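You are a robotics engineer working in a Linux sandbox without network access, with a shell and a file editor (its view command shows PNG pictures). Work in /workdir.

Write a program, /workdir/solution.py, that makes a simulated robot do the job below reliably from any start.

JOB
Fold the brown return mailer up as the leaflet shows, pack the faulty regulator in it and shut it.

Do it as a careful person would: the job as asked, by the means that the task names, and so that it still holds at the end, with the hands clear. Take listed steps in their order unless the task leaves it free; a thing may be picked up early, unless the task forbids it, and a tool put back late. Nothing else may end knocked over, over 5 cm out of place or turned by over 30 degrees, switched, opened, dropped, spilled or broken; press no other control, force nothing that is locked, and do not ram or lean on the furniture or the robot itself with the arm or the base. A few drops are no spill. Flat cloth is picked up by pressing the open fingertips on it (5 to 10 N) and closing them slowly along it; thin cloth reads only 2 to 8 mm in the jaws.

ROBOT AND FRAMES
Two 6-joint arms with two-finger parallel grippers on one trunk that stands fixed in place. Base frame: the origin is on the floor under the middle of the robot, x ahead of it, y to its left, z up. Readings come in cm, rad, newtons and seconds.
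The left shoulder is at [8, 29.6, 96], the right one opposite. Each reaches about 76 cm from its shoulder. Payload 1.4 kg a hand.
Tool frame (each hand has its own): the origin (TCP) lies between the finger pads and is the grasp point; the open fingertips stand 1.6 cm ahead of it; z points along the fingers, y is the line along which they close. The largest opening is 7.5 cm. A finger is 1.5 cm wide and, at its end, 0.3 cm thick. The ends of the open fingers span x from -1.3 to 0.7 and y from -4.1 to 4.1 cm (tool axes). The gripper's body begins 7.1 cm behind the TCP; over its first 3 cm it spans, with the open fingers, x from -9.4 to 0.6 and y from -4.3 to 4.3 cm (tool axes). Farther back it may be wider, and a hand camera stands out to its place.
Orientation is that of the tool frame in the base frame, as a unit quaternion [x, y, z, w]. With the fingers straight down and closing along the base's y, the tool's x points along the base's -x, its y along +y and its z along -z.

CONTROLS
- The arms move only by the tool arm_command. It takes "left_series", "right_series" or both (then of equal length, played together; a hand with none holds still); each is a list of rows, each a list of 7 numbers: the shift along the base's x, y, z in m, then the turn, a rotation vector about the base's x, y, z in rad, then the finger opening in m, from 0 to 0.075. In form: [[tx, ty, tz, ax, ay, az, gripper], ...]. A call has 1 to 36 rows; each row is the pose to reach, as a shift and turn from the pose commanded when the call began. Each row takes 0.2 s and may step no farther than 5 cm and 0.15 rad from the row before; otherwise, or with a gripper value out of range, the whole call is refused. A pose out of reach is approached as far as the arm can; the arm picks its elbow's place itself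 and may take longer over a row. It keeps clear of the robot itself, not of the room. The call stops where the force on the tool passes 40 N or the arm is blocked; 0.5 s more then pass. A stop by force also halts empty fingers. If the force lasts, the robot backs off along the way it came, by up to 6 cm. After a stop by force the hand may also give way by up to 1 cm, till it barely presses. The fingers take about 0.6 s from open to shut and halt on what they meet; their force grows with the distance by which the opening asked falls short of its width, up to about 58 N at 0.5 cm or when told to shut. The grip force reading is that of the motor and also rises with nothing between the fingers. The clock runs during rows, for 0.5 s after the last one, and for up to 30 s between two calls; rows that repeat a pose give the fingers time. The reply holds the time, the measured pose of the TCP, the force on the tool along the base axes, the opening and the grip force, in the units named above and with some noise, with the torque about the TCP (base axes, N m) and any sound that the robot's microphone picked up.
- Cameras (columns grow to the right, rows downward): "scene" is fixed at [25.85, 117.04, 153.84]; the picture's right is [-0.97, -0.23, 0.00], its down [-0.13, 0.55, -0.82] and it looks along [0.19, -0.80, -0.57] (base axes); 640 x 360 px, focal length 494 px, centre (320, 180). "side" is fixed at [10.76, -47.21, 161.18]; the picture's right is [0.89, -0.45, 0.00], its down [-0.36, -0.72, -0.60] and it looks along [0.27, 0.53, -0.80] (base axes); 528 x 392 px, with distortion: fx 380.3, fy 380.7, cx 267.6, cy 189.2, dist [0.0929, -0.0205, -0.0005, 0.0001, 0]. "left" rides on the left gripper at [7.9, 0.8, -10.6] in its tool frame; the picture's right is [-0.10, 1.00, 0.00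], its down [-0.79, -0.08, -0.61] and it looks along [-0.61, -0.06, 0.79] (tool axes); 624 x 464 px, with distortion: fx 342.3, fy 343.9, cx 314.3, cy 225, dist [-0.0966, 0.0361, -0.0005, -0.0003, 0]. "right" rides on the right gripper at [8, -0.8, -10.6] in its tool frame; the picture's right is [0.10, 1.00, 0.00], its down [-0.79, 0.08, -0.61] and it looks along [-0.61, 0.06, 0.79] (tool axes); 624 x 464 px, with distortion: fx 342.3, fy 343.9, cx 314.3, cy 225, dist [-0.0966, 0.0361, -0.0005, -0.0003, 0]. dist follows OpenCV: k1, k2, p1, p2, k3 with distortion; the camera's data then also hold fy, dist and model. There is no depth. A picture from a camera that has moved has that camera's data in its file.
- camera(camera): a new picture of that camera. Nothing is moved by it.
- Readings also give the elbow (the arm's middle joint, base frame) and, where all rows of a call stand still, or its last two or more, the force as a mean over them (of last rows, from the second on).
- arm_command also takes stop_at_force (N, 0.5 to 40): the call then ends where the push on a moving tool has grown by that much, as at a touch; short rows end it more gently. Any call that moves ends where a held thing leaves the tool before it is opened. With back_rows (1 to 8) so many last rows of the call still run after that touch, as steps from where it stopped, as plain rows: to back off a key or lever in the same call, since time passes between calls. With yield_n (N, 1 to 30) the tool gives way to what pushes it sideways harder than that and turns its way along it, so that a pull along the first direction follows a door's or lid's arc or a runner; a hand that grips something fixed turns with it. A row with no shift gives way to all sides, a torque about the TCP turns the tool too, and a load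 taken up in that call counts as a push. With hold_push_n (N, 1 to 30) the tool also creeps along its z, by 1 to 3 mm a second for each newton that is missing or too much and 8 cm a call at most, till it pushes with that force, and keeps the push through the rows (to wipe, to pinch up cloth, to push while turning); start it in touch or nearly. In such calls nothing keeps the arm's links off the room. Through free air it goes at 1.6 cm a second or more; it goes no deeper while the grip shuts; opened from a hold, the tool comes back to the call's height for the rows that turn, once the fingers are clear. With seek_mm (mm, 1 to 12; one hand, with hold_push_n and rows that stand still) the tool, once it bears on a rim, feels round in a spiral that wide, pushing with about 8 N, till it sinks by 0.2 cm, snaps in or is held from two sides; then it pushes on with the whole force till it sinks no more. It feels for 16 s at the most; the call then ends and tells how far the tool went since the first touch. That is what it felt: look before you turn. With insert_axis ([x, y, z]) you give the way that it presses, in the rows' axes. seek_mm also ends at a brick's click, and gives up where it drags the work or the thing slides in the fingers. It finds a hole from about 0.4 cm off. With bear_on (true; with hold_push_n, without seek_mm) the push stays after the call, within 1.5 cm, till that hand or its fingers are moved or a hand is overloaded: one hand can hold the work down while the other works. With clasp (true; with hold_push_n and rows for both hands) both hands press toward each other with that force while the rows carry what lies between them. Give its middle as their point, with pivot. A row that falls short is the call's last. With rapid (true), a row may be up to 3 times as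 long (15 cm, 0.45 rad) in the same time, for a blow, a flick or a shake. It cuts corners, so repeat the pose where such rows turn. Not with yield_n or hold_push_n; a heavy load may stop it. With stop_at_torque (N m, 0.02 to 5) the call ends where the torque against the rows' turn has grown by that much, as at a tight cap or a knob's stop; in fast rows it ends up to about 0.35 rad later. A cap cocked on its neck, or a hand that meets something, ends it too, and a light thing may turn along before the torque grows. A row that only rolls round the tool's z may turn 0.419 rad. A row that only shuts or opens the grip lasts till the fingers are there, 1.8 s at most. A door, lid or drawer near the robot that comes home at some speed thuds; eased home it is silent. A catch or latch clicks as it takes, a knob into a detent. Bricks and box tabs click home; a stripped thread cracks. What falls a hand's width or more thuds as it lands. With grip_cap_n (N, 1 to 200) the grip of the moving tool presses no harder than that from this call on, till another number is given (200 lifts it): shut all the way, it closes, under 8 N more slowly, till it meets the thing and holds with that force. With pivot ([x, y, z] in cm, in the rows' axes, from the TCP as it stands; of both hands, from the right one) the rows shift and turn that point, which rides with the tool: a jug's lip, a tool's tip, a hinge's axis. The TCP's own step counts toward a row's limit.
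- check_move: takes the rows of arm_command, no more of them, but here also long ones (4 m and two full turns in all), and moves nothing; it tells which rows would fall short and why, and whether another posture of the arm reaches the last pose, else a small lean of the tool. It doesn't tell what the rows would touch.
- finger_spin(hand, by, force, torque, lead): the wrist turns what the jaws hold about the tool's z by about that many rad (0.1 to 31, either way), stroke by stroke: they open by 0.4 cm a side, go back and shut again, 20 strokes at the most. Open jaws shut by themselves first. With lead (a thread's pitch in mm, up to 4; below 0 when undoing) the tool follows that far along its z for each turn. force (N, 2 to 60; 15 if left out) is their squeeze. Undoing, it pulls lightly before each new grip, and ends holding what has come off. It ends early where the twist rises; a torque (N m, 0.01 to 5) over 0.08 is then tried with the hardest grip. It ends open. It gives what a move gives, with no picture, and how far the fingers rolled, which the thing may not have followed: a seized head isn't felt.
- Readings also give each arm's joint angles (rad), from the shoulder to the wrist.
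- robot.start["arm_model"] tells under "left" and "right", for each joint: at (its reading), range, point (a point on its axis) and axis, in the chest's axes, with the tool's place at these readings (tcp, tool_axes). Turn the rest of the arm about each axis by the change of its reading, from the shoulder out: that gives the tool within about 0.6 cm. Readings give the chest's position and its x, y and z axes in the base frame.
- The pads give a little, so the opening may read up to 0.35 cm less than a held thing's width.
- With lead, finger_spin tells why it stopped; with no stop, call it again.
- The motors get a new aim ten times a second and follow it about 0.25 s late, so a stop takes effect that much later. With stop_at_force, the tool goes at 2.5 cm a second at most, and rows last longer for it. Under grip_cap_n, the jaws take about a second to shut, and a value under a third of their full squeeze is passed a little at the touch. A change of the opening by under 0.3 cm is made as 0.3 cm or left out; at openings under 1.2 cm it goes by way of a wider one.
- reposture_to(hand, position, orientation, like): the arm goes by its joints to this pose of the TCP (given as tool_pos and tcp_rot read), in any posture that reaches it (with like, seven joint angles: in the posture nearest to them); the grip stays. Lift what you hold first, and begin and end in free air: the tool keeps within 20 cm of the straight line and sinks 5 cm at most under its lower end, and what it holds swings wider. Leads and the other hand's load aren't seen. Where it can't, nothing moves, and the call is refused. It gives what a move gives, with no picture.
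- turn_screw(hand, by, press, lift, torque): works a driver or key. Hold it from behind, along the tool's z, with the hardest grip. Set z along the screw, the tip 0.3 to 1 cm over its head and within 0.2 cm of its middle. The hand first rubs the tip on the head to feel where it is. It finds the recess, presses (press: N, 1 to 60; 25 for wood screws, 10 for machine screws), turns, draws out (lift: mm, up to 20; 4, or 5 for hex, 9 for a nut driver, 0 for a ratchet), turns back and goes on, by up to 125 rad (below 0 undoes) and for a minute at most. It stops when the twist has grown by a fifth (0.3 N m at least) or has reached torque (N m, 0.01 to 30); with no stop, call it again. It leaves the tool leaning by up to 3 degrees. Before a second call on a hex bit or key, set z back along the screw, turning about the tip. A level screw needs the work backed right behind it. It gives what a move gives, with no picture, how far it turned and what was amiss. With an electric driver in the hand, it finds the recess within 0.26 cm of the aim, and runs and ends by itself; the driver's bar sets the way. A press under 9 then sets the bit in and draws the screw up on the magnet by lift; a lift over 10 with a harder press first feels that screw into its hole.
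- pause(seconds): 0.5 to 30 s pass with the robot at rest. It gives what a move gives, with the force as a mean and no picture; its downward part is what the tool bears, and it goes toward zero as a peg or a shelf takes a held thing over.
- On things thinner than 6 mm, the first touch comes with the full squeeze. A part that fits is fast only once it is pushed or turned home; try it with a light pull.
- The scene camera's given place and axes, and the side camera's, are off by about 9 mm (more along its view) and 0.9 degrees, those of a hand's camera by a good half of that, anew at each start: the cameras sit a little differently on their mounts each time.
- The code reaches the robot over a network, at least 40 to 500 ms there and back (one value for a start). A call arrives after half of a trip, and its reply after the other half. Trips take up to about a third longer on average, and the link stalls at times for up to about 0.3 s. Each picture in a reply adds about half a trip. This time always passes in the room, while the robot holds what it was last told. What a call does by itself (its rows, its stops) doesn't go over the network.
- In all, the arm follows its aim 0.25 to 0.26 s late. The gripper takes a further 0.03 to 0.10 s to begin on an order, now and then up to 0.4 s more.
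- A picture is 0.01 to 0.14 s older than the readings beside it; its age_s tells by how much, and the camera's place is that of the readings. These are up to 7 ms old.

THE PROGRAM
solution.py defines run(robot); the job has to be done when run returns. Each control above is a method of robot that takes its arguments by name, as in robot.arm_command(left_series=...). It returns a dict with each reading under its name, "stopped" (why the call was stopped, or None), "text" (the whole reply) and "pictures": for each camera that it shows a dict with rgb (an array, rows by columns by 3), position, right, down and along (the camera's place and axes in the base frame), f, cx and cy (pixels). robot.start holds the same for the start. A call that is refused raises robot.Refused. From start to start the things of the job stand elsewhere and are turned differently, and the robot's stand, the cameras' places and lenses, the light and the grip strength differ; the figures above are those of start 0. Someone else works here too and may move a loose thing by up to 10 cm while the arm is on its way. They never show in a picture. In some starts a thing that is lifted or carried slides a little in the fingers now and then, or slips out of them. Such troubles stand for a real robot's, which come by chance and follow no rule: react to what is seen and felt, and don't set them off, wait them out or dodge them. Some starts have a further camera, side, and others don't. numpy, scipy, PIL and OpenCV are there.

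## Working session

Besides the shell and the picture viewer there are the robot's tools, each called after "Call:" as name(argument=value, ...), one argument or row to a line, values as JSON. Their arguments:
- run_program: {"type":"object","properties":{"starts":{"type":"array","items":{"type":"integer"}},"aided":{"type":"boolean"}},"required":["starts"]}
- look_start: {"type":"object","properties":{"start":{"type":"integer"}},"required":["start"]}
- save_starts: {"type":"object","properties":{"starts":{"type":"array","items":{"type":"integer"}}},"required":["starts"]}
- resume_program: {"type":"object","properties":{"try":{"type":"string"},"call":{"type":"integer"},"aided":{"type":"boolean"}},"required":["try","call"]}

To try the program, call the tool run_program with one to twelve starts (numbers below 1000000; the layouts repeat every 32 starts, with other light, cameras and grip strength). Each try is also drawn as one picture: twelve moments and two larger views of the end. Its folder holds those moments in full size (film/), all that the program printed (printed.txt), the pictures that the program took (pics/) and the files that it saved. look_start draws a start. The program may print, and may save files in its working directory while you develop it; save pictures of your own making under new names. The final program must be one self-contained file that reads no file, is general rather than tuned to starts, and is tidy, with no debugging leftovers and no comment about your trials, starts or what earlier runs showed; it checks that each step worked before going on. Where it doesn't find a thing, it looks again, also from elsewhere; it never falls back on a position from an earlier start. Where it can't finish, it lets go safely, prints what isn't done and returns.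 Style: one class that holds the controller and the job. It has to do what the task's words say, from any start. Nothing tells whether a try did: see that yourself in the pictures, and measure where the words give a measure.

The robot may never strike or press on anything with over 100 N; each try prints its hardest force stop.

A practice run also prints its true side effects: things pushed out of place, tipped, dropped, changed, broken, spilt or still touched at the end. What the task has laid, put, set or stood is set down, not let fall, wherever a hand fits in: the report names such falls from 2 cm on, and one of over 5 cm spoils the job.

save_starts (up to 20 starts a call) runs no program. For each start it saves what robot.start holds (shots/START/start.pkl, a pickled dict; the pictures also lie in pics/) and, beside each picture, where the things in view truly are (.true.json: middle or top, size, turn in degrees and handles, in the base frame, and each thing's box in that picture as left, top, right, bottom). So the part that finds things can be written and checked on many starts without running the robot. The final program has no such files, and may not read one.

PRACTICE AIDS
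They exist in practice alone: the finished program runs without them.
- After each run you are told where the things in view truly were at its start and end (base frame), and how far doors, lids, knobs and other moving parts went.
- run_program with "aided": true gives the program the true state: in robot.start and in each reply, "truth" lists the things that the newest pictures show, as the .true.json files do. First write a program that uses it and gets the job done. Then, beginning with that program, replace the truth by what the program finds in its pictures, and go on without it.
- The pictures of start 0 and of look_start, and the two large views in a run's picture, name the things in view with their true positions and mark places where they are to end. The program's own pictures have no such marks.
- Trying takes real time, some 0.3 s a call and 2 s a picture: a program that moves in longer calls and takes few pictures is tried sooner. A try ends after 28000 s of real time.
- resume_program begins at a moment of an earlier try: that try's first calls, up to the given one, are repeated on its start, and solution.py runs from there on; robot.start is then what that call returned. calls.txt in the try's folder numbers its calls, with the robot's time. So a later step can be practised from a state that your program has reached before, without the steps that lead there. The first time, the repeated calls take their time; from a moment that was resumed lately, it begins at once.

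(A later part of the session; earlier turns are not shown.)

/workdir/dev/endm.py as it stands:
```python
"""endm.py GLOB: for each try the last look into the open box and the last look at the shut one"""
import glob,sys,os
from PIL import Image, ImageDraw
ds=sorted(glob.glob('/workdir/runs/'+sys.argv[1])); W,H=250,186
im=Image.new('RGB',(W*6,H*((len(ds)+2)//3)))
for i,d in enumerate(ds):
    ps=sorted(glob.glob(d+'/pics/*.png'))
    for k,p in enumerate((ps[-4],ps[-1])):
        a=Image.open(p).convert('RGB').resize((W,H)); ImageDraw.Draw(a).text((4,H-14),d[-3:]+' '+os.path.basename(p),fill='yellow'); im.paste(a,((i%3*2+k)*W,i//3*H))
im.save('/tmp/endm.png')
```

View /tmp/endm.png

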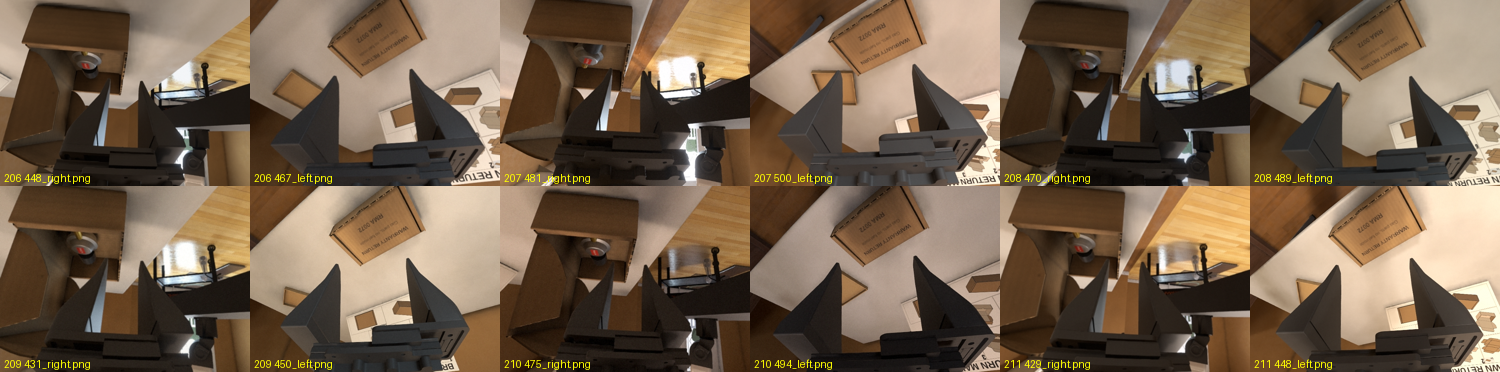

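View /tmp/m.png

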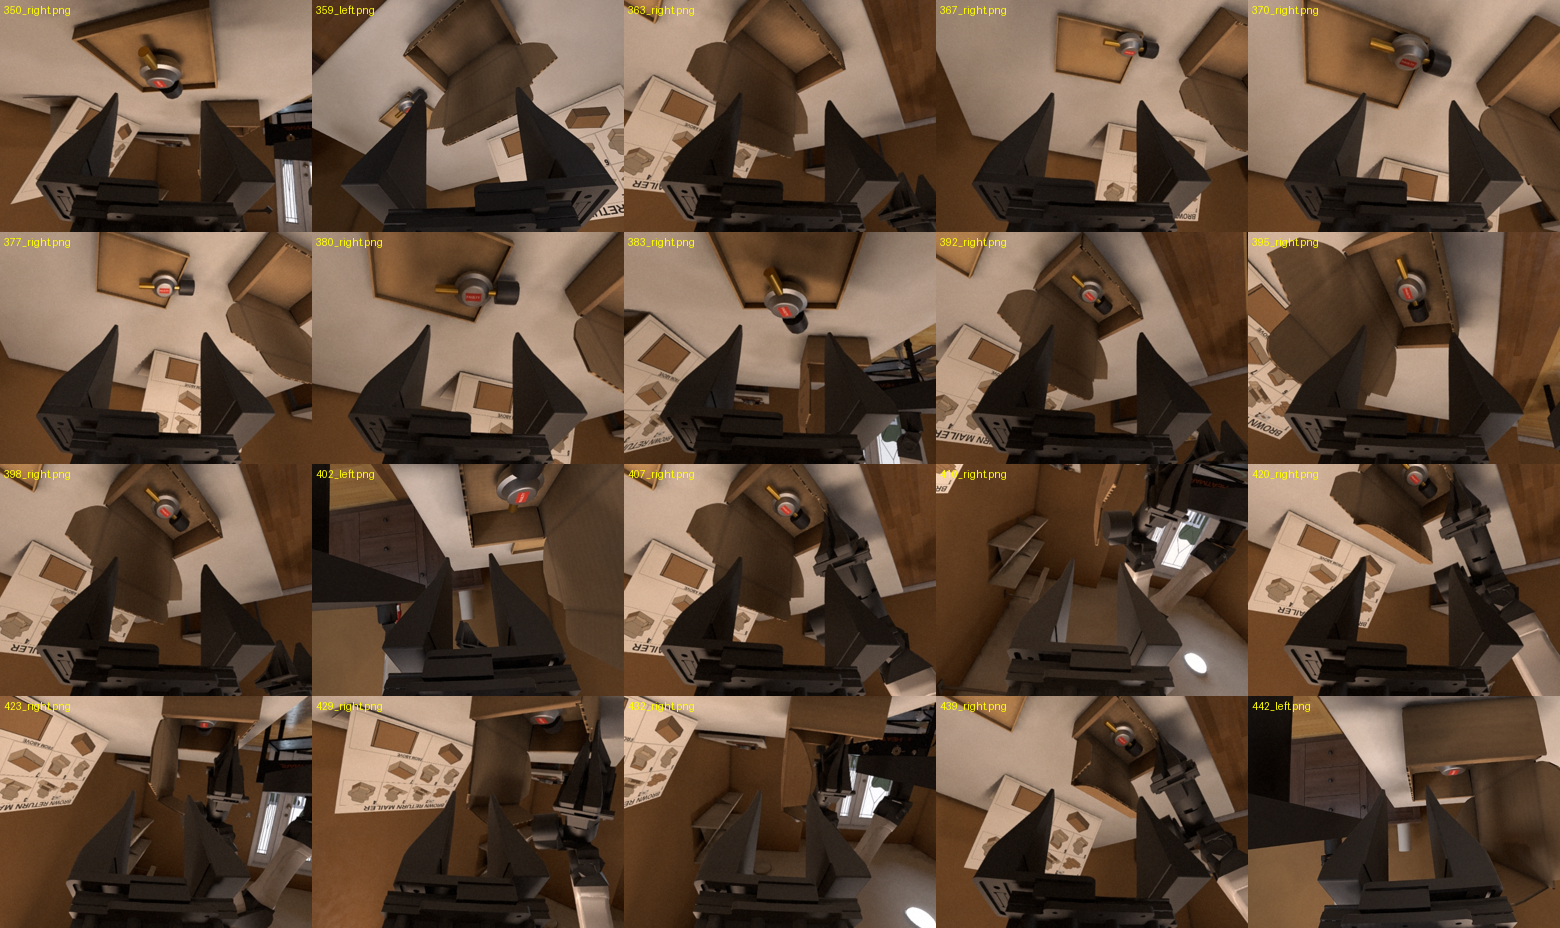

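Call:
run_program(
  starts=[212,213,214,215,216,217],
)

```text
start 212: the program ran to its end; ended at 1112 s after 401 calls; force stops 0; side effects: none; picture: runs/175_start212/film.png
truly, at the start (base frame, cm): brown return mailer middle [46.5, 22.1, 74.1], turned -34.0 degrees; faulty regulator middle [60.0, -11.6, 76.0], turned 126.0 degrees; brown return mailer inside top [46.7, 22.5, 74.3], turned -34.0 degrees; brown return mailer left front ear middle [32.4, 21.9, 74.1], turned to -0.0 degrees (shut 90.0, open 0.0); brown return mailer left wall top middle [34.1, 30.6, 74.1], turned to -0.0 degrees (shut 90.0, open 0.0); brown return mailer left inner wall middle [31.7, 32.2, 74.1], turned to -0.0 degrees (shut 90.0, open 0.0); brown return mailer left outer wall middle [36.6, 28.9, 74.1], turned to -0.0 degrees (shut 90.0, open 0.0); brown return mailer left back ear middle [41.6, 35.3, 74.1], turned to 0.0 degrees (shut 90.0, open 0.0); brown return mailer front wall middle [41.8, 15.3, 74.1], turned to 0.0 degrees (shut 90.0, open 0.0); brown return mailer back wall middle [51.2, 29.0, 74.1], turned to -0.0 degrees (shut 90.0, open 0.0); brown return mailer left lid wing middle [47.5, 41.5, 74.1], turned to 0.0 degrees (shut 90.0, open 0.0); brown return mailer right front ear middle [51.3, 8.9, 74.1], turned to -0.0 degrees (shut 90.0, open 0.0); brown return mailer lid middle [55.8, 35.7, 74.1], turned to -0.0 degrees (shut 90.0, open 0.0); brown return mailer right outer wall middle [56.4, 15.3, 74.1], turned to -0.0 degrees (shut 90.0, open 0.0); brown return mailer right back ear middle [60.6, 22.4, 74.1], turned to 0.0 degrees (shut 90.0, open 0.0); brown return mailer right wall top middle [58.8, 13.7, 74.1], turned to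 0.0 degrees (shut 90.0, open 0.0)
truly, at the end (base frame, cm): brown return mailer middle [39.9, 12.3, 74.1], turned -88.0 degrees; faulty regulator middle [39.9, 11.8, 75.9], turned -108.0 degrees; brown return mailer inside top [40.3, 12.3, 74.3], turned -88.0 degrees; brown return mailer left wall top middle [39.5, 21.3, 79.5], turned to 87.5 degrees (shut 90.0, open 0.0); brown return mailer left front ear middle [36.3, 21.2, 76.7], turned to 89.5 degrees (shut 90.0, open 0.0); brown return mailer left outer wall middle [39.5, 21.7, 76.8], turned to 89.5 degrees (shut 90.0, open 0.0); brown return mailer left inner wall middle [39.6, 21.0, 76.9], turned to 91.7 degrees (shut 90.0, open 0.0); brown return mailer left lid wing middle [39.6, 20.4, 77.3], turned to 92.9 degrees (shut 90.0, open 0.0); brown return mailer left back ear middle [42.7, 21.4, 76.6], turned to 89.5 degrees (shut 90.0, open 0.0); brown return mailer lid middle [39.9, 12.3, 79.2], turned to 91.4 degrees (shut 90.0, open 0.0); brown return mailer front wall middle [34.2, 12.1, 76.8], turned to 89.4 degrees (shut 90.0, open 0.0); brown return mailer tuck flap middle [34.5, 12.1, 76.7], turned to 88.1 degrees (shut 90.0, open 0.0); brown return mailer back wall middle [45.5, 12.5, 76.8], turned to 91.0 degrees (shut 90.0, open 0.0)
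truly, parts that move: brown return mailer left front ear turns from 90 (shut) to 0 (open) degrees: -0 at the start, -0 to 163.8 on the way, 89.5 at the end; brown return mailer left wall top turns from 90 (shut) to 0 (open) degrees: -0 at the start, -0 to 98.3 on the way, 87.5 at the end; brown return mailer left inner wall turns from 90 (shut) to 0 (open) degrees: -0 at the start, -0 to 111.1 on the way, 91.7 at the end; brown return mailer left outer wall turns from 90 (shut) to 0 (open) degrees: -0 at the start, -0.2 to 90.5 on the way, 89.5 at the end; brown return mailer left back ear turns from 90 (shut) to 0 (open) degrees: 0 at the start, -60.6 to 146.1 on the way, 89.5 at the end; brown return mailer front wall turns from 90 (shut) to 0 (open) degrees: 0 at the start, 0 to 95 on the way, 89.4 at the end; brown return mailer back wall turns from 90 (shut) to 0 (open) degrees: -0 at the start, -0.1 to 155.2 on the way, 91 at the end; brown return mailer left lid wing turns from 90 (shut) to 0 (open) degrees: 0 at the start, 0 to 156 on the way, 92.9 at the end
The regulator is packed and the mailer is shut.

start 213: the program ran to its end; ended at 1072 s after 385 calls; force stops 0; side effects: none; picture: runs/175_start213/film.png
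truly, at the start (base frame, cm): brown return mailer middle [44.0, 16.5, 74.1], turned -2.0 degrees; faulty regulator middle [47.3, -27.8, 76.0], turned 5.0 degrees; brown return mailer inside top [44.0, 16.9, 74.3], turned -2.0 degrees; brown return mailer left back ear middle [32.8, 25.0, 74.1], turned to 0.0 degrees (shut 90.0, open 0.0); brown return mailer left outer wall middle [32.0, 16.8, 74.1], turned to -0.0 degrees (shut 90.0, open 0.0); brown return mailer left wall top middle [29.0, 16.9, 74.1], turned to 0.0 degrees (shut 90.0, open 0.0); brown return mailer left inner wall middle [26.1, 17.0, 74.1], turned to 0.0 degrees (shut 90.0, open 0.0); brown return mailer left lid wing middle [34.3, 33.3, 74.1], turned to 0.0 degrees (shut 90.0, open 0.0); brown return mailer back wall middle [44.2, 24.8, 74.1], turned to -0.0 degrees (shut 90.0, open 0.0); brown return mailer left front ear middle [32.3, 8.6, 74.1], turned to -0.0 degrees (shut 90.0, open 0.0); brown return mailer lid middle [44.4, 32.9, 74.1], turned to -0.0 degrees (shut 90.0, open 0.0); regulator tray middle [46.9, -27.8, 74.7], turned 5.0 degrees; brown return mailer front wall middle [43.8, 8.2, 74.1], turned to 0.0 degrees (shut 90.0, open 0.0); brown return mailer tuck flap middle [44.6, 40.7, 74.1], turned to -0.0 degrees (shut 90.0, open 0.0); brown return mailer right back ear middle [55.7, 24.4, 74.1], turned to 0.0 degrees (shut 90.0, open 0.0); brown return mailer right outer wall middle [56.0, 16.2, 74.1], turned to -0.0 degrees (shut 90.0, open 0.0)
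truly, at the end (base frame, cm): brown return mailer middle [41.1, 10.3, 74.1], turned -90.0 degrees; faulty regulator middle [42.0, 10.7, 75.9], turned 91.0 degrees; brown return mailer inside top [41.5, 10.3, 74.3], turned -90.0 degrees; regulator tray middle [46.9, -27.8, 74.7], turned 5.0 degrees; brown return mailer left wall top middle [41.1, 19.3, 79.4], turned to 92.1 degrees (shut 90.0, open 0.0); brown return mailer left front ear middle [37.9, 19.3, 76.7], turned to 89.5 degrees (shut 90.0, open 0.0); brown return mailer left outer wall middle [41.1, 19.7, 76.8], turned to 89.5 degrees (shut 90.0, open 0.0); brown return mailer left inner wall middle [41.1, 18.9, 76.8], turned to 87.2 degrees (shut 90.0, open 0.0); brown return mailer left lid wing middle [41.1, 18.4, 77.3], turned to 92.8 degrees (shut 90.0, open 0.0); brown return mailer left back ear middle [44.2, 19.3, 76.6], turned to 89.5 degrees (shut 90.0, open 0.0); brown return mailer front wall middle [35.4, 10.3, 76.8], turned to 89.1 degrees (shut 90.0, open 0.0); brown return mailer tuck flap middle [35.7, 10.3, 76.7], turned to 88.5 degrees (shut 90.0, open 0.0); brown return mailer lid middle [41.1, 10.3, 79.2], turned to 91.0 degrees (shut 90.0, open 0.0); brown return mailer back wall middle [46.7, 10.3, 76.8], turned to 91.4 degrees (shut 90.0, open 0.0)
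truly, parts that move: brown return mailer left back ear turns from 90 (shut) to 0 (open) degrees: 0 at the start, -50.8 to 151.2 on the way, 89.5 at the end; brown return mailer left outer wall turns from 90 (shut) to 0 (open) degrees: -0 at the start, -0 to 90.5 on the way, 89.5 at the end; brown return mailer left wall top turns from 90 (shut) to 0 (open) degrees: 0 at the start, -0.1 to 98.7 on the way, 92.1 at the end; brown return mailer left inner wall turns from 90 (shut) to 0 (open) degrees: 0 at the start, 0 to 111 on the way, 87.2 at the end; brown return mailer left lid wing turns from 90 (shut) to 0 (open) degrees: 0 at the start, 0 to 156 on the way, 92.8 at the end; brown return mailer back wall turns from 90 (shut) to 0 (open) degrees: -0 at the start, -0.1 to 152.3 on the way, 91.4 at the end; brown return mailer left front ear turns from 90 (shut) to 0 (open) degrees: -0 at the start, -0 to 165.8 on the way, 89.5 at the end; brown return mailer lid turns from 90 (shut) to 0 (open) degrees: -0 at the start, -11.6 to 91 on the way, 91 at the end
The regulator is packed and the mailer is shut.

start 214: the program ran to its end; ended at 1073 s after 414 calls; force stops 0; side effects: none; picture: runs/175_start214/film.png
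truly, at the start (base frame, cm): brown return mailer middle [39.6, 12.2, 74.1], turned -113.0 degrees; faulty regulator middle [41.7, -22.3, 76.0], turned 58.0 degrees; brown return mailer inside top [40.0, 12.1, 74.3], turned -113.0 degrees; brown return mailer front wall middle [32.0, 15.4, 74.1], turned to 0.0 degrees (shut 90.0, open 0.0); brown return mailer right inner wall middle [32.7, -4.3, 74.1], turned to 0.0 degrees (shut 90.0, open 0.0); brown return mailer right wall top middle [33.8, -1.6, 74.1], turned to 0.0 degrees (shut 90.0, open 0.0); brown return mailer left front ear middle [36.5, 25.9, 74.1], turned to -0.0 degrees (shut 90.0, open 0.0); brown return mailer right outer wall middle [35.0, 1.1, 74.1], turned to -0.0 degrees (shut 90.0, open 0.0); brown return mailer left outer wall middle [44.2, 23.3, 74.1], turned to -0.0 degrees (shut 90.0, open 0.0); brown return mailer right back ear middle [42.7, -1.5, 74.1], turned to 0.0 degrees (shut 90.0, open 0.0); brown return mailer left wall top middle [45.4, 26.1, 74.1], turned to 0.0 degrees (shut 90.0, open 0.0); brown return mailer right front ear middle [27.6, 4.8, 74.1], turned to -0.0 degrees (shut 90.0, open 0.0); brown return mailer back wall middle [47.3, 9.0, 74.1], turned to -0.0 degrees (shut 90.0, open 0.0); brown return mailer left inner wall middle [46.5, 28.8, 74.1], turned to 0.0 degrees (shut 90.0, open 0.0); regulator tray middle [41.5, -22.6, 74.7], turned 58.0 degrees; brown return mailer left back ear middle [51.5, 19.7, 74.1], turned to 0.0 degrees (shut 90.0, open 0.0)
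truly, at the end (base frame, cm): brown return mailer middle [41.3, 11.1, 74.1], turned -87.0 degrees; faulty regulator middle [42.5, 11.8, 75.9], turned 92.0 degrees; brown return mailer inside top [41.7, 11.1, 74.3], turned -87.0 degrees; regulator tray middle [41.5, -22.6, 74.7], turned 58.0 degrees; brown return mailer left wall top middle [40.8, 20.1, 79.5], turned to 89.9 degrees (shut 90.0, open 0.0); brown return mailer left front ear middle [37.6, 19.9, 76.7], turned to 89.5 degrees (shut 90.0, open 0.0); brown return mailer left outer wall middle [40.8, 20.4, 76.8], turned to 89.5 degrees (shut 90.0, open 0.0); brown return mailer left inner wall middle [40.8, 19.7, 76.8], turned to 89.3 degrees (shut 90.0, open 0.0); brown return mailer left lid wing middle [40.9, 19.2, 77.3], turned to 91.6 degrees (shut 90.0, open 0.0); brown return mailer left back ear middle [43.9, 20.2, 76.6], turned to 89.5 degrees (shut 90.0, open 0.0); brown return mailer lid middle [41.3, 11.1, 79.2], turned to 91.0 degrees (shut 90.0, open 0.0); brown return mailer front wall middle [35.6, 10.8, 76.8], turned to 89.1 degrees (shut 90.0, open 0.0); brown return mailer tuck flap middle [35.9, 10.8, 76.7], turned to 88.5 degrees (shut 90.0, open 0.0)
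truly, parts that move: brown return mailer front wall turns from 90 (shut) to 0 (open) degrees: 0 at the start, 0 to 95.7 on the way, 89.1 at the end; brown return mailer right inner wall turns from 90 (shut) to 0 (open) degrees: 0 at the start, 0 to 109.6 on the way, 86.6 at the end; brown return mailer right wall top turns from 90 (shut) to 0 (open) degrees: 0 at the start, -0.1 to 99.4 on the way, 92.6 at the end; brown return mailer left front ear turns from 90 (shut) to 0 (open) degrees: -0 at the start, -0 to 165.7 on the way, 89.5 at the end; brown return mailer right outer wall turns from 90 (shut) to 0 (open) degrees: -0 at the start, -0 to 90.5 on the way, 89.5 at the end; brown return mailer left outer wall turns from 90 (shut) to 0 (open) degrees: -0 at the start, -0 to 90.5 on the way, 89.5 at the end; brown return mailer right back ear turns from 90 (shut) to 0 (open) degrees: 0 at the start, -54.3 to 149.4 on the way, 89.5 at the end; brown return mailer left wall top turns from 90 (shut) to 0 (open) degrees: 0 at the start, 0 to 98.3 on the way, 89.9 at the end
The regulator is packed and the mailer is shut.

start 215: the program ran to its end; ended at 1708 s after 683 calls; force stops 0; side effects: rp mailer on the floor; picture: runs/175_start215/film.png
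truly, at the start (base frame, cm): brown return mailer middle [49.2, 24.4, 74.1], turned -77.0 degrees; faulty regulator middle [58.2, -8.5, 76.0], turned -45.0 degrees; brown return mailer inside top [49.6, 24.5, 74.3], turned -77.0 degrees; brown return mailer left front ear middle [38.7, 33.8, 74.1], turned to -0.0 degrees (shut 90.0, open 0.0); brown return mailer front wall middle [41.1, 22.6, 74.1], turned to 0.0 degrees (shut 90.0, open 0.0); brown return mailer left outer wall middle [46.5, 36.1, 74.1], turned to -0.0 degrees (shut 90.0, open 0.0); brown return mailer left wall top middle [45.8, 39.0, 74.1], turned to 0.0 degrees (shut 90.0, open 0.0); brown return mailer left inner wall middle [45.2, 41.9, 74.1], turned to 0.0 degrees (shut 90.0, open 0.0); brown return mailer right front ear middle [43.8, 11.4, 74.1], turned to -0.0 degrees (shut 90.0, open 0.0); brown return mailer left back ear middle [54.6, 37.4, 74.1], turned to 0.0 degrees (shut 90.0, open 0.0); brown return mailer back wall middle [57.3, 26.3, 74.1], turned to -0.0 degrees (shut 90.0, open 0.0); brown return mailer right outer wall middle [51.8, 12.7, 74.1], turned to -0.0 degrees (shut 90.0, open 0.0); brown return mailer right wall top middle [52.5, 9.8, 74.1], turned to 0.0 degrees (shut 90.0, open 0.0); brown return mailer right back ear middle [59.7, 15.1, 74.1], turned to 0.0 degrees (shut 90.0, open 0.0); brown return mailer right inner wall middle [53.2, 7.0, 74.1], turned to 0.0 degrees (shut 90.0, open 0.0); brown return mailer left lid wing middle [63.1, 38.0, 74.1], turned to 0.0 degrees (shut 90.0, open 0.0)
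truly, at the end (base frame, cm): brown return mailer middle [36.7, 17.5, 0.1], turned -53.0 degrees; faulty regulator middle [36.5, 27.1, 75.6], turned 45.0 degrees
truly, parts that move: brown return mailer left front ear turns from 90 (shut) to 0 (open) degrees: -0 at the start, -0 to 167.4 on the way, 89.7 at the end; brown return mailer front wall turns from 90 (shut) to 0 (open) degrees: 0 at the start, 0 to 94.6 on the way, 89.7 at the end; brown return mailer left outer wall turns from 90 (shut) to 0 (open) degrees: -0 at the start, -0.2 to 90.5 on the way, 89.5 at the end; brown return mailer left wall top turns from 90 (shut) to 0 (open) degrees: 0 at the start, 0 to 99 on the way, 93 at the end; brown return mailer left inner wall turns from 90 (shut) to 0 (open) degrees: 0 at the start, 0 to 100.9 on the way, 86.2 at the end; brown return mailer right front ear turns from 90 (shut) to 0 (open) degrees: -0 at the start, -0 to 152.4 on the way, 89.5 at the end; brown return mailer left back ear turns from 90 (shut) to 0 (open) degrees: 0 at the start, -51.5 to 149.9 on the way, 89.5 at the end; brown return mailer back wall turns from 90 (shut) to 0 (open) degrees: -0 at the start, -0.1 to 152.5 on the way, 90.8 at the end
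Trouble while packing the regulator: the mailer is not as expected
Trouble while packing the regulator: stopped in row 5 (right hand): the held thing left the tool; the commanded pose is now the measured one
Trouble while packing the regulator: the mailer is not as expected
Trouble while packing the regulator: the mailer is not to be seen
Trouble while packing the regulator: the mailer is not to be seen
Trouble while packing the regulator: the mailer is not to be seen
Trouble while packing the regulator: the mailer is not to be seen
Trouble while packing the regulator: the mailer is not to be seen
Not done: packing the regulator, and all that comes after it.

start 216: the program ran to its end; ended at 1024 s after 377 calls; force stops 0; side effects: none; picture: runs/175_start216/film.png
truly, at the start (base frame, cm): brown return mailer middle [42.0, 11.0, 74.1], turned 20.0 degrees; faulty regulator middle [52.4, -23.4, 76.0], turned -29.0 degrees; brown return mailer inside top [41.8, 11.4, 74.3], turned 20.0 degrees; brown return mailer back wall middle [39.2, 18.8, 74.1], turned to -0.0 degrees (shut 90.0, open 0.0); brown return mailer left back ear middle [28.4, 14.8, 74.1], turned to 0.0 degrees (shut 90.0, open 0.0); brown return mailer lid middle [36.4, 26.5, 74.1], turned to -0.0 degrees (shut 90.0, open 0.0); brown return mailer left lid wing middle [26.9, 23.2, 74.1], turned to 0.0 degrees (shut 90.0, open 0.0); brown return mailer left outer wall middle [30.7, 7.0, 74.1], turned to -0.0 degrees (shut 90.0, open 0.0); brown return mailer left wall top middle [27.9, 6.0, 74.1], turned to -0.0 degrees (shut 90.0, open 0.0); brown return mailer tuck flap middle [33.8, 33.8, 74.1], turned to -0.0 degrees (shut 90.0, open 0.0); brown return mailer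 right lid wing middle [45.9, 30.0, 74.1], turned to 0.0 degrees (shut 90.0, open 0.0); brown return mailer right back ear middle [50.0, 22.6, 74.1], turned to 0.0 degrees (shut 90.0, open 0.0); brown return mailer left inner wall middle [25.1, 5.0, 74.1], turned to -0.0 degrees (shut 90.0, open 0.0); brown return mailer front wall middle [44.8, 3.2, 74.1], turned to 0.0 degrees (shut 90.0, open 0.0); brown return mailer right outer wall middle [53.3, 15.1, 74.1], turned to -0.0 degrees (shut 90.0, open 0.0); brown return mailer left front ear middle [33.9, -0.5, 74.1], turned to -0.0 degrees (shut 90.0, open 0.0)
truly, at the end (base frame, cm): brown return mailer middle [41.6, 11.3, 74.1], turned -88.0 degrees; faulty regulator middle [42.1, 11.6, 75.9], turned 92.0 degrees; brown return mailer inside top [42.0, 11.4, 74.3], turned -88.0 degrees; brown return mailer left wall top middle [41.3, 20.4, 79.4], turned to 91.8 degrees (shut 90.0, open 0.0); brown return mailer left front ear middle [38.1, 20.2, 76.7], turned to 89.5 degrees (shut 90.0, open 0.0); brown return mailer left outer wall middle [41.3, 20.7, 76.8], turned to 89.5 degrees (shut 90.0, open 0.0); brown return mailer left inner wall middle [41.3, 20.0, 76.8], turned to 87.4 degrees (shut 90.0, open 0.0); brown return mailer left lid wing middle [41.3, 19.4, 77.3], turned to 93.1 degrees (shut 90.0, open 0.0); brown return mailer left back ear middle [44.4, 20.4, 76.6], turned to 89.5 degrees (shut 90.0, open 0.0); regulator tray middle [52.1, -23.3, 74.7], turned -29.0 degrees; brown return mailer front wall middle [35.9, 11.2, 76.8], turned to 89.2 degrees (shut 90.0, open 0.0); brown return mailer lid middle [41.6, 11.3, 79.2], turned to 91.1 degrees (shut 90.0, open 0.0); brown return mailer tuck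 flap middle [36.2, 11.2, 76.7], turned to 88.4 degrees (shut 90.0, open 0.0); brown return mailer back wall middle [47.2, 11.5, 76.8], turned to 91.3 degrees (shut 90.0, open 0.0)
truly, parts that move: brown return mailer back wall turns from 90 (shut) to 0 (open) degrees: -0 at the start, -0.1 to 153.5 on the way, 91.3 at the end; brown return mailer left back ear turns from 90 (shut) to 0 (open) degrees: 0 at the start, -54.8 to 150.3 on the way, 89.5 at the end; brown return mailer lid turns from 90 (shut) to 0 (open) degrees: -0 at the start, -9.5 to 91.1 on the way, 91.1 at the end; brown return mailer left lid wing turns from 90 (shut) to 0 (open) degrees: 0 at the start, 0 to 156.2 on the way, 93.1 at the end; brown return mailer left outer wall turns from 90 (shut) to 0 (open) degrees: -0 at the start, -0 to 90.5 on the way, 89.5 at the end; brown return mailer left wall top turns from 90 (shut) to 0 (open) degrees: -0 at the start, -0 to 98.7 on the way, 91.8 at the end; brown return mailer tuck flap turns from 90 (shut) to 0 (open) degrees: -0 at the start, -0 to 115.8 on the way, 88.4 at the end; brown return mailer right lid wing turns from 90 (shut) to 0 (open) degrees: 0 at the start, 0 to 157.2 on the way, 89.4 at the end
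The regulator is packed and the mailer is shut.

start 217: the program ran to its end; ended at 1055 s after 399 calls; force stops 0; side effects: none; picture: runs/175_start217/film.png
truly, at the start (base frame, cm): brown return mailer middle [48.5, 21.3, 74.1], turned -103.0 degrees; faulty regulator middle [56.1, -15.0, 76.0], turned 99.0 degrees; brown return mailer inside top [48.9, 21.2, 74.3], turned -103.0 degrees; brown return mailer front wall middle [40.5, 23.2, 74.1], turned to 0.0 degrees (shut 90.0, open 0.0); brown return mailer right front ear middle [37.9, 12.0, 74.1], turned to -0.0 degrees (shut 90.0, open 0.0); brown return mailer left front ear middle [43.2, 34.4, 74.1], turned to -0.0 degrees (shut 90.0, open 0.0); brown return mailer right outer wall middle [45.8, 9.7, 74.1], turned to -0.0 degrees (shut 90.0, open 0.0); brown return mailer right wall top middle [45.1, 6.7, 74.1], turned to 0.0 degrees (shut 90.0, open 0.0); brown return mailer right inner wall middle [44.4, 3.9, 74.1], turned to 0.0 degrees (shut 90.0, open 0.0); brown return mailer left outer wall middle [51.3, 33.0, 74.1], turned to -0.0 degrees (shut 90.0, open 0.0); brown return mailer back wall middle [56.6, 19.4, 74.1], turned to -0.0 degrees (shut 90.0, open 0.0); brown return mailer left wall top middle [51.9, 35.9, 74.1], turned to 0.0 degrees (shut 90.0, open 0.0); brown return mailer right back ear middle [53.8, 8.3, 74.1], turned to 0.0 degrees (shut 90.0, open 0.0); brown return mailer left inner wall middle [52.6, 38.8, 74.1], turned to 0.0 degrees (shut 90.0, open 0.0); brown return mailer left back ear middle [59.1, 30.6, 74.1], turned to 0.0 degrees (shut 90.0, open 0.0); brown return mailer lid middle [64.5, 17.6, 74.1], turned to -0.0 degrees (shut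 90.0, open 0.0)
truly, at the end (base frame, cm): brown return mailer middle [41.6, 10.8, 74.1], turned -88.0 degrees; faulty regulator middle [42.5, 10.6, 75.9], turned 93.0 degrees; brown return mailer inside top [42.0, 10.9, 74.3], turned -88.0 degrees; brown return mailer left wall top middle [41.2, 19.9, 79.4], turned to 92.1 degrees (shut 90.0, open 0.0); brown return mailer left front ear middle [38.0, 19.7, 76.7], turned to 89.5 degrees (shut 90.0, open 0.0); brown return mailer left outer wall middle [41.2, 20.2, 76.8], turned to 89.5 degrees (shut 90.0, open 0.0); brown return mailer left inner wall middle [41.3, 19.5, 76.8], turned to 87.1 degrees (shut 90.0, open 0.0); brown return mailer left lid wing middle [41.3, 18.9, 77.3], turned to 92.7 degrees (shut 90.0, open 0.0); brown return mailer left back ear middle [44.4, 20.0, 76.6], turned to 89.5 degrees (shut 90.0, open 0.0); brown return mailer lid middle [41.6, 10.8, 79.2], turned to 91.1 degrees (shut 90.0, open 0.0); brown return mailer front wall middle [35.9, 10.6, 76.8], turned to 89.1 degrees (shut 90.0, open 0.0); brown return mailer tuck flap middle [36.2, 10.6, 76.7], turned to 88.4 degrees (shut 90.0, open 0.0); regulator tray middle [56.2, -15.4, 74.7], turned 99.0 degrees; brown return mailer back wall middle [47.2, 11.1, 76.8], turned to 91.3 degrees (shut 90.0, open 0.0)
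truly, parts that move: brown return mailer front wall turns from 90 (shut) to 0 (open) degrees: 0 at the start, 0 to 95.7 on the way, 89.1 at the end; brown return mailer right front ear turns from 90 (shut) to 0 (open) degrees: -0 at the start, -0 to 152.7 on the way, 89.5 at the end; brown return mailer left front ear turns from 90 (shut) to 0 (open) degrees: -0 at the start, -0 to 161.2 on the way, 89.5 at the end; brown return mailer right outer wall turns from 90 (shut) to 0 (open) degrees: -0 at the start, -0 to 90.5 on the way, 89.5 at the end; brown return mailer right wall top turns from 90 (shut) to 0 (open) degrees: 0 at the start, -0.1 to 99.1 on the way, 92 at the end; brown return mailer right inner wall turns from 90 (shut) to 0 (open) degrees: 0 at the start, 0 to 110.5 on the way, 87.2 at the end; brown return mailer left outer wall turns from 90 (shut) to 0 (open) degrees: -0 at the start, -0.1 to 90.5 on the way, 89.5 at the end; brown return mailer back wall turns from 90 (shut) to 0 (open) degrees: -0 at the start, -0 to 155.5 on the way, 91.3 at the end
The regulator is packed and the mailer is shut.
```

```bash
cd /workdir; cmp solution.py dev/final_174.py && echo same; ls runs/175_start215 runs/175_start215/film | head -60; cat runs/175_start215/printed.txt | head -40; wc -l runs/175_start215/calls.txt; python3 dev/endm.py '175_*'
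```

```text
same
runs/175_start215:
calls.txt
film
film.png
pics
printed.txt
solution.py

runs/175_start215/film:
00_0s.png
01_51s.png
02_97s.png
03_162s.png
04_230s.png
05_406s.png
06_567s.png
07_840s.png
08_987s.png
09_1219s.png
10_1425s.png
11_1708s.png
Trouble while packing the regulator: the mailer is not as expected
Trouble while packing the regulator: stopped in row 5 (right hand): the held thing left the tool; the commanded pose is now the measured one
Trouble while packing the regulator: the mailer is not as expected
Trouble while packing the regulator: the mailer is not to be seen
Trouble while packing the regulator: the mailer is not to be seen
Trouble while packing the regulator: the mailer is not to be seen
Trouble while packing the regulator: the mailer is not to be seen
Trouble while packing the regulator: the mailer is not to be seen
Not done: packing the regulator, and all that comes after it.
683 runs/175_start215/calls.txt
```

View /tmp/endm.png

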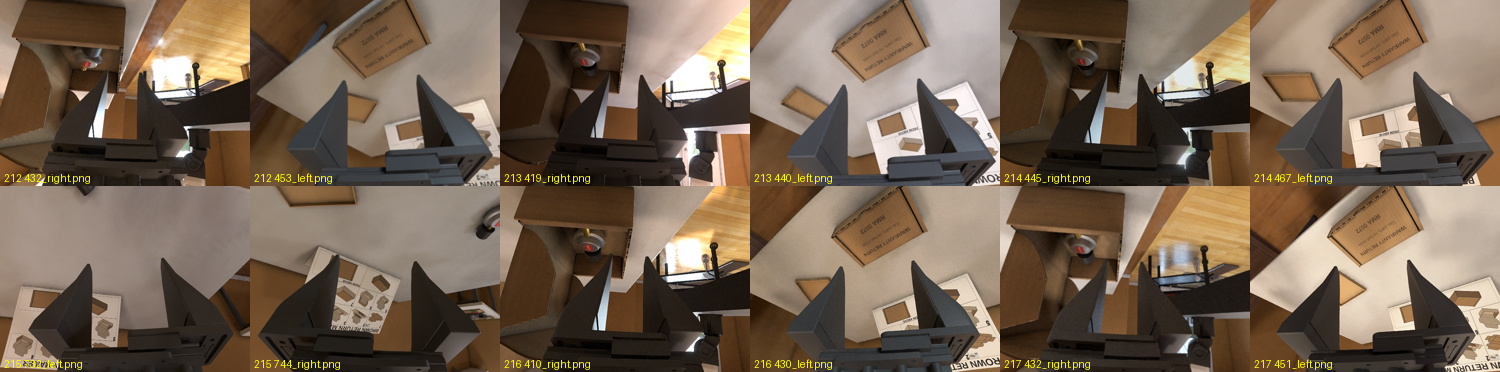

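View /workdir/runs/175_start215/film.png

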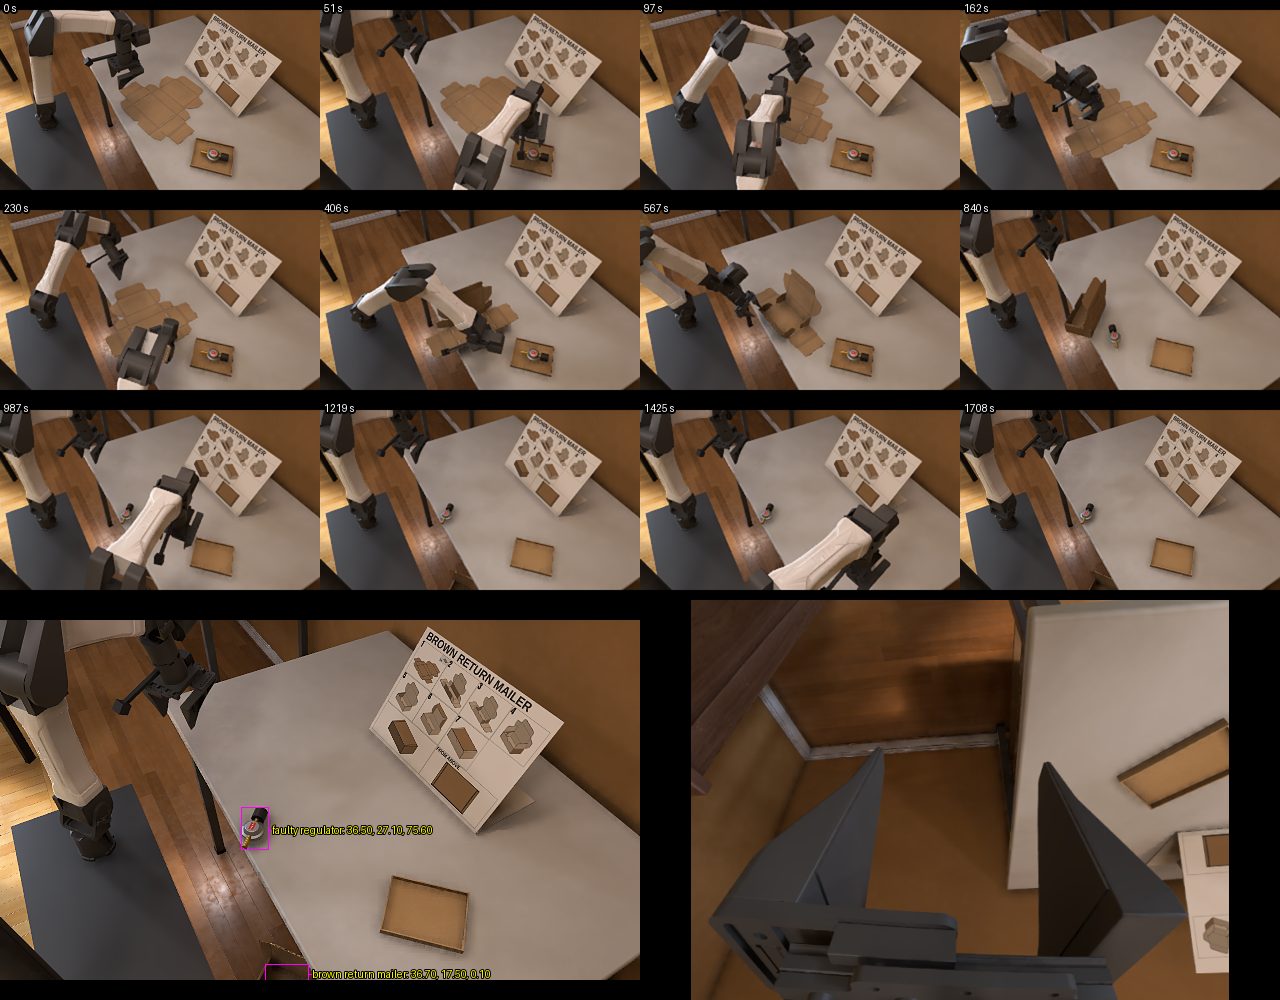

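```bash
cd /workdir; ls runs/175_start215/pics | grep png | tr '\n' ' '; echo; sed -n 1,3p runs/175_start215/calls.txt | cut -c1-200; sed -n 685,795p src/job.py
```

```text
000_left.png 000_right.png 000_scene.png 000_side.png 005_left.png 010_left.png 014_left.png 018_left.png 024_right.png 028_right.png 031_right.png 036_right.png 040_right.png 047_right.png 056_left.png 063_right.png 072_left.png 079_right.png 088_left.png 091_left.png 095_left.png 098_left.png 102_left.png 107_right.png 110_right.png 114_right.png 117_right.png 122_left.png 129_left.png 133_left.png 136_right.png 150_left.png 153_left.png 157_right.png 168_left.png 172_left.png 176_right.png 189_right.png 193_left.png 200_right.png 204_right.png 209_right.png 213_right.png 218_right.png 222_left.png 226_right.png 231_left.png 235_left.png 240_left.png 243_left.png 249_left.png 252_right.png 257_left.png 262_right.png 265_right.png 272_right.png 285_right.png 292_left.png 296_right.png 301_left.png 304_left.png 317_left.png 324_right.png 328_right.png 332_right.png 335_right.png 338_right.png 347_right.png 350_right.png 353_right.png 358_left.png 362_right.png 366_right.png 369_right.png 372_right.png 375_right.png 385_left.png 389_right.png 392_right.png 395_right.png 398_right.png 406_right.png 410_right.png 413_right.png 417_left.png 421_right.png 425_right.png 429_left.png 434_right.png 438_left.png 442_left.png 446_right.png 450_right.png 454_left.png 459_right.png 463_left.png 467_left.png 471_right.png 475_left.png 479_right.png 484_left.png 488_right.png 492_right.png 496_left.png 500_right.png 504_left.png 509_left.png 513_right.png 517_right.png 521_left.png 525_right.png 529_left.png 533_left.png 538_right.png 542_left.png 546_right.png 550_left.png 554_right.png 558_right.png 563_left.png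 567_right.png 571_left.png 575_left.png 579_right.png 583_right.png 587_left.png 591_right.png 596_left.png 600_left.png 604_right.png 608_left.png 612_right.png 616_left.png 620_right.png 625_right.png 629_left.png 633_right.png 637_left.png 641_left.png 645_right.png 649_right.png 653_left.png 658_right.png 662_left.png 666_left.png 670_right.png 674_left.png 678_right.png 682_left.png 686_right.png 690_right.png 695_left.png 699_right.png 703_left.png 707_left.png 711_right.png 715_right.png 719_left.png 723_right.png 727_left.png 732_left.png 736_right.png 740_left.png 744_right.png 
1 3.0 s arm_command
2 3.9 s reposture_to
3 5.3 s pause
    def regulator_in_mailer(self):
        x, y, turn = change_of(self.x[STAND], self.regulator)
        return np.r_[vec(x, y) @ rotv(self.x[5] * UP)[:2, :2], wrap(2 * deg(turn)) / 2]

    def packed(self):
        return (np.abs(self.regulator_in_mailer() - (0, 0.4, 0)) < (1.8, 1.9, 35)).all()

    def regulator_grips(self, hand):
        """Poses for taking the regulator across its round body and for setting it down, chosen for their reach and room."""
        def grips(turned, skew, twist, pitch):
            return (Pose(vec(*self.regulator[:2], TABLE + 0.8), down(deg(self.regulator[2]) + turned + skew, pitch), 7.5),
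                    Pose(vec(0, -0.3, 0.67), down(180 + skew - twist, pitch)))

        def rating(choice):
            take, put = grips(*choice)
            poses = [take, backed_off(take, 8), *self.placed([put, shifted(put, 0, -1, CARRY_HEIGHT)])]
            q, margin = self.inverse(hand, np.array([p.place - p.turn @ TIP for p in poses]), np.array([p.turn for p in poses]))
            gaps = [self.clearance(hand, *where).min()
                    for where in ((q[2:], 6.5, FINGER_ENDS), (q, 6.5, WHOLE_HAND), (q[:2], 7.5, FINGERS))]
            reach = np.interp(margin.min(), [-1, 0.14, 0.3], [-2.3, 0, 0.02])
            return reach + np.minimum(gaps, (1, 3, 3)) @ (0.15, 0.06, 0.06) - 0.004 * choice[2]
        return grips(*max(lattice([0, 180], [-25, -12, 0, 12, 25], [0, 10, 20], [20, 30, 40]), key=rating))

    def regulator_way(self, take, put):
        """The regulator is carried low, and rises only to pass over the wall."""
        (x, y, _), over = self.regulator_in_mailer(), shifted(put, 0, -1, CARRY_HEIGHT)
        if abs(x) < 9 and abs(y) < 5.6:
            lift, across = 1, []
        elif x < 17:
            lift, across = CARRY_HEIGHT, [over]
        else:
            lift, across = 3, [shifted(put, 17, -1, 3.1), shifted(over, 17, 0, 0), over]
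        poses = [backed_off(take, 3), take, shifted(take, 0, 0, lift)._replace(opening=0)]
        return poses + self.placed(across + [shifted(put, 0, 0, 2), put._replace(push=-4 * UP), shifted(put, 0, -1, 6.5)])

    def pack(self, hand='right'):
        self.withdraw()
        self.overview(hand)
        self.find_regulator(self.regulator[:2], self.x[:2])
        if self.attempt == 0:
            self.tray = self.regulator
        if not self.packed():
            self.slide_off_rim(hand)
            self.carry_regulator(hand)
            self.find_regulator(self.x[:2])
        del self.obstacles['regulator']
        self.overview(hand)

    def slide_off_rim(self, hand):
        """On or beside the tray's rim the regulator would roll over in the jaws, so an open finger first pushes it clear."""
        for _ in range(4):
            beyond = self.beyond_tray(self.regulator[:2])
            print('   beyond', beyond)  # DEV
            if not -4.2 < beyond < 4.8:
                return
            begin = shifted(self.regulator_grips(hand)[0], 0, 0, 1.1)
            ends = [shifted(begin, *way * (8 - abs(beyond)) * begin.turn[:, 1]) for way in (1, -1)]
            gains = [np.sign(beyond) * (self.beyond_tray(end.place[:2]) - beyond) for end in ends]
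            print('   gains', gains)  # DEV
            if max(gains) < 1:
                return
            end = ends[np.argmax(gains)]
            self.travel(hand, self.plan(hand, [backed_off(begin, 8)], None, True)[0])
            del self.obstacles['regulator']
            near, *push, clear = self.plan(hand, [backed_off(begin, 3), begin, end, shifted(end, 0, 0, 5)], None, True)
            self.move(hand, near, push[0], step=1.5)
            self.spy('down')  # DEV
            self.move(hand, *push, step=0.7)
            self.spy('pushed')  # DEV
            self.move(hand, clear, step=1.5)
            self.find_regulator(end.place[:2])

    def carry_regulator(self, hand):
        unmoved = False
        for _ in range(3):
            (take, put), aimed = self.regulator_grips(hand), self.regulator[:2]
            self.travel(hand, self.plan(hand, [backed_off(take, 8)], None, True)[0])
            found = self.find_label(self.picture(hand))
            print('   label', found, self.regulator)  # DEV
            if unmoved or found is not None and np.linalg.norm(found[:2] - aimed) < 1.2:
                break
            self.find_regulator(aimed)
            unmoved = np.linalg.norm(self.regulator[:2] - aimed) < 1
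        else:
            raise Hitch('the regulator keeps moving')
        del self.obstacles['regulator']
        near, at, *way, laid, clear = self.plan(hand, self.regulator_way(take, put), None, True)
        self.move(hand, near, at, at, step=1.5)
        self.move(hand, *[(None, None, 0)] * 4)
        self.spy('shut')  # DEV
        if not 4.5 < self.reply[hand + '_width'] < 5.6:
            self.move(hand, *[(None, None, 7.5)] * 4)
            raise Hitch('the fingers did not take the regulator by its body')
        self.move(hand, *way, carrying=True, step=2.5, turn=0.1)
        self.spy('over')  # DEV
        self.move(hand, laid, laid, step=0.6, carrying=True)
        p, R = self.read(hand)
        self.move(hand, *[(p, R, 6.6)] * 4, (p + 2 * UP, R, 6.6), (*clear[:2], 6.6), step=1.5)

    # ---- the lid

    def flap_grip(self, side, name, point, pitch, a, out=0.0, opening=0.0):
        """One of the lid's flaps between the fingers, which come from the side."""
        s, (R, t) = SIDE[side], self.panel(name, **{name: a})
        turn = R @ self.panel(name, back=90, lid=0, **{name: 0})[0].T @ down(90 + s * 90, pitch)
        return backed_off(Pose(R @ (s * point[0], point[1], 0) + t, turn, opening), out)

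    def fold_tuck(self, side='R', turned=84):
        """Turn the flap in a pinch as far as the wrist goes, then press it on with the outer finger."""
        hand, s, peak = WORKER[side], SIDE[side], 122 + 4 * self.attempt
```

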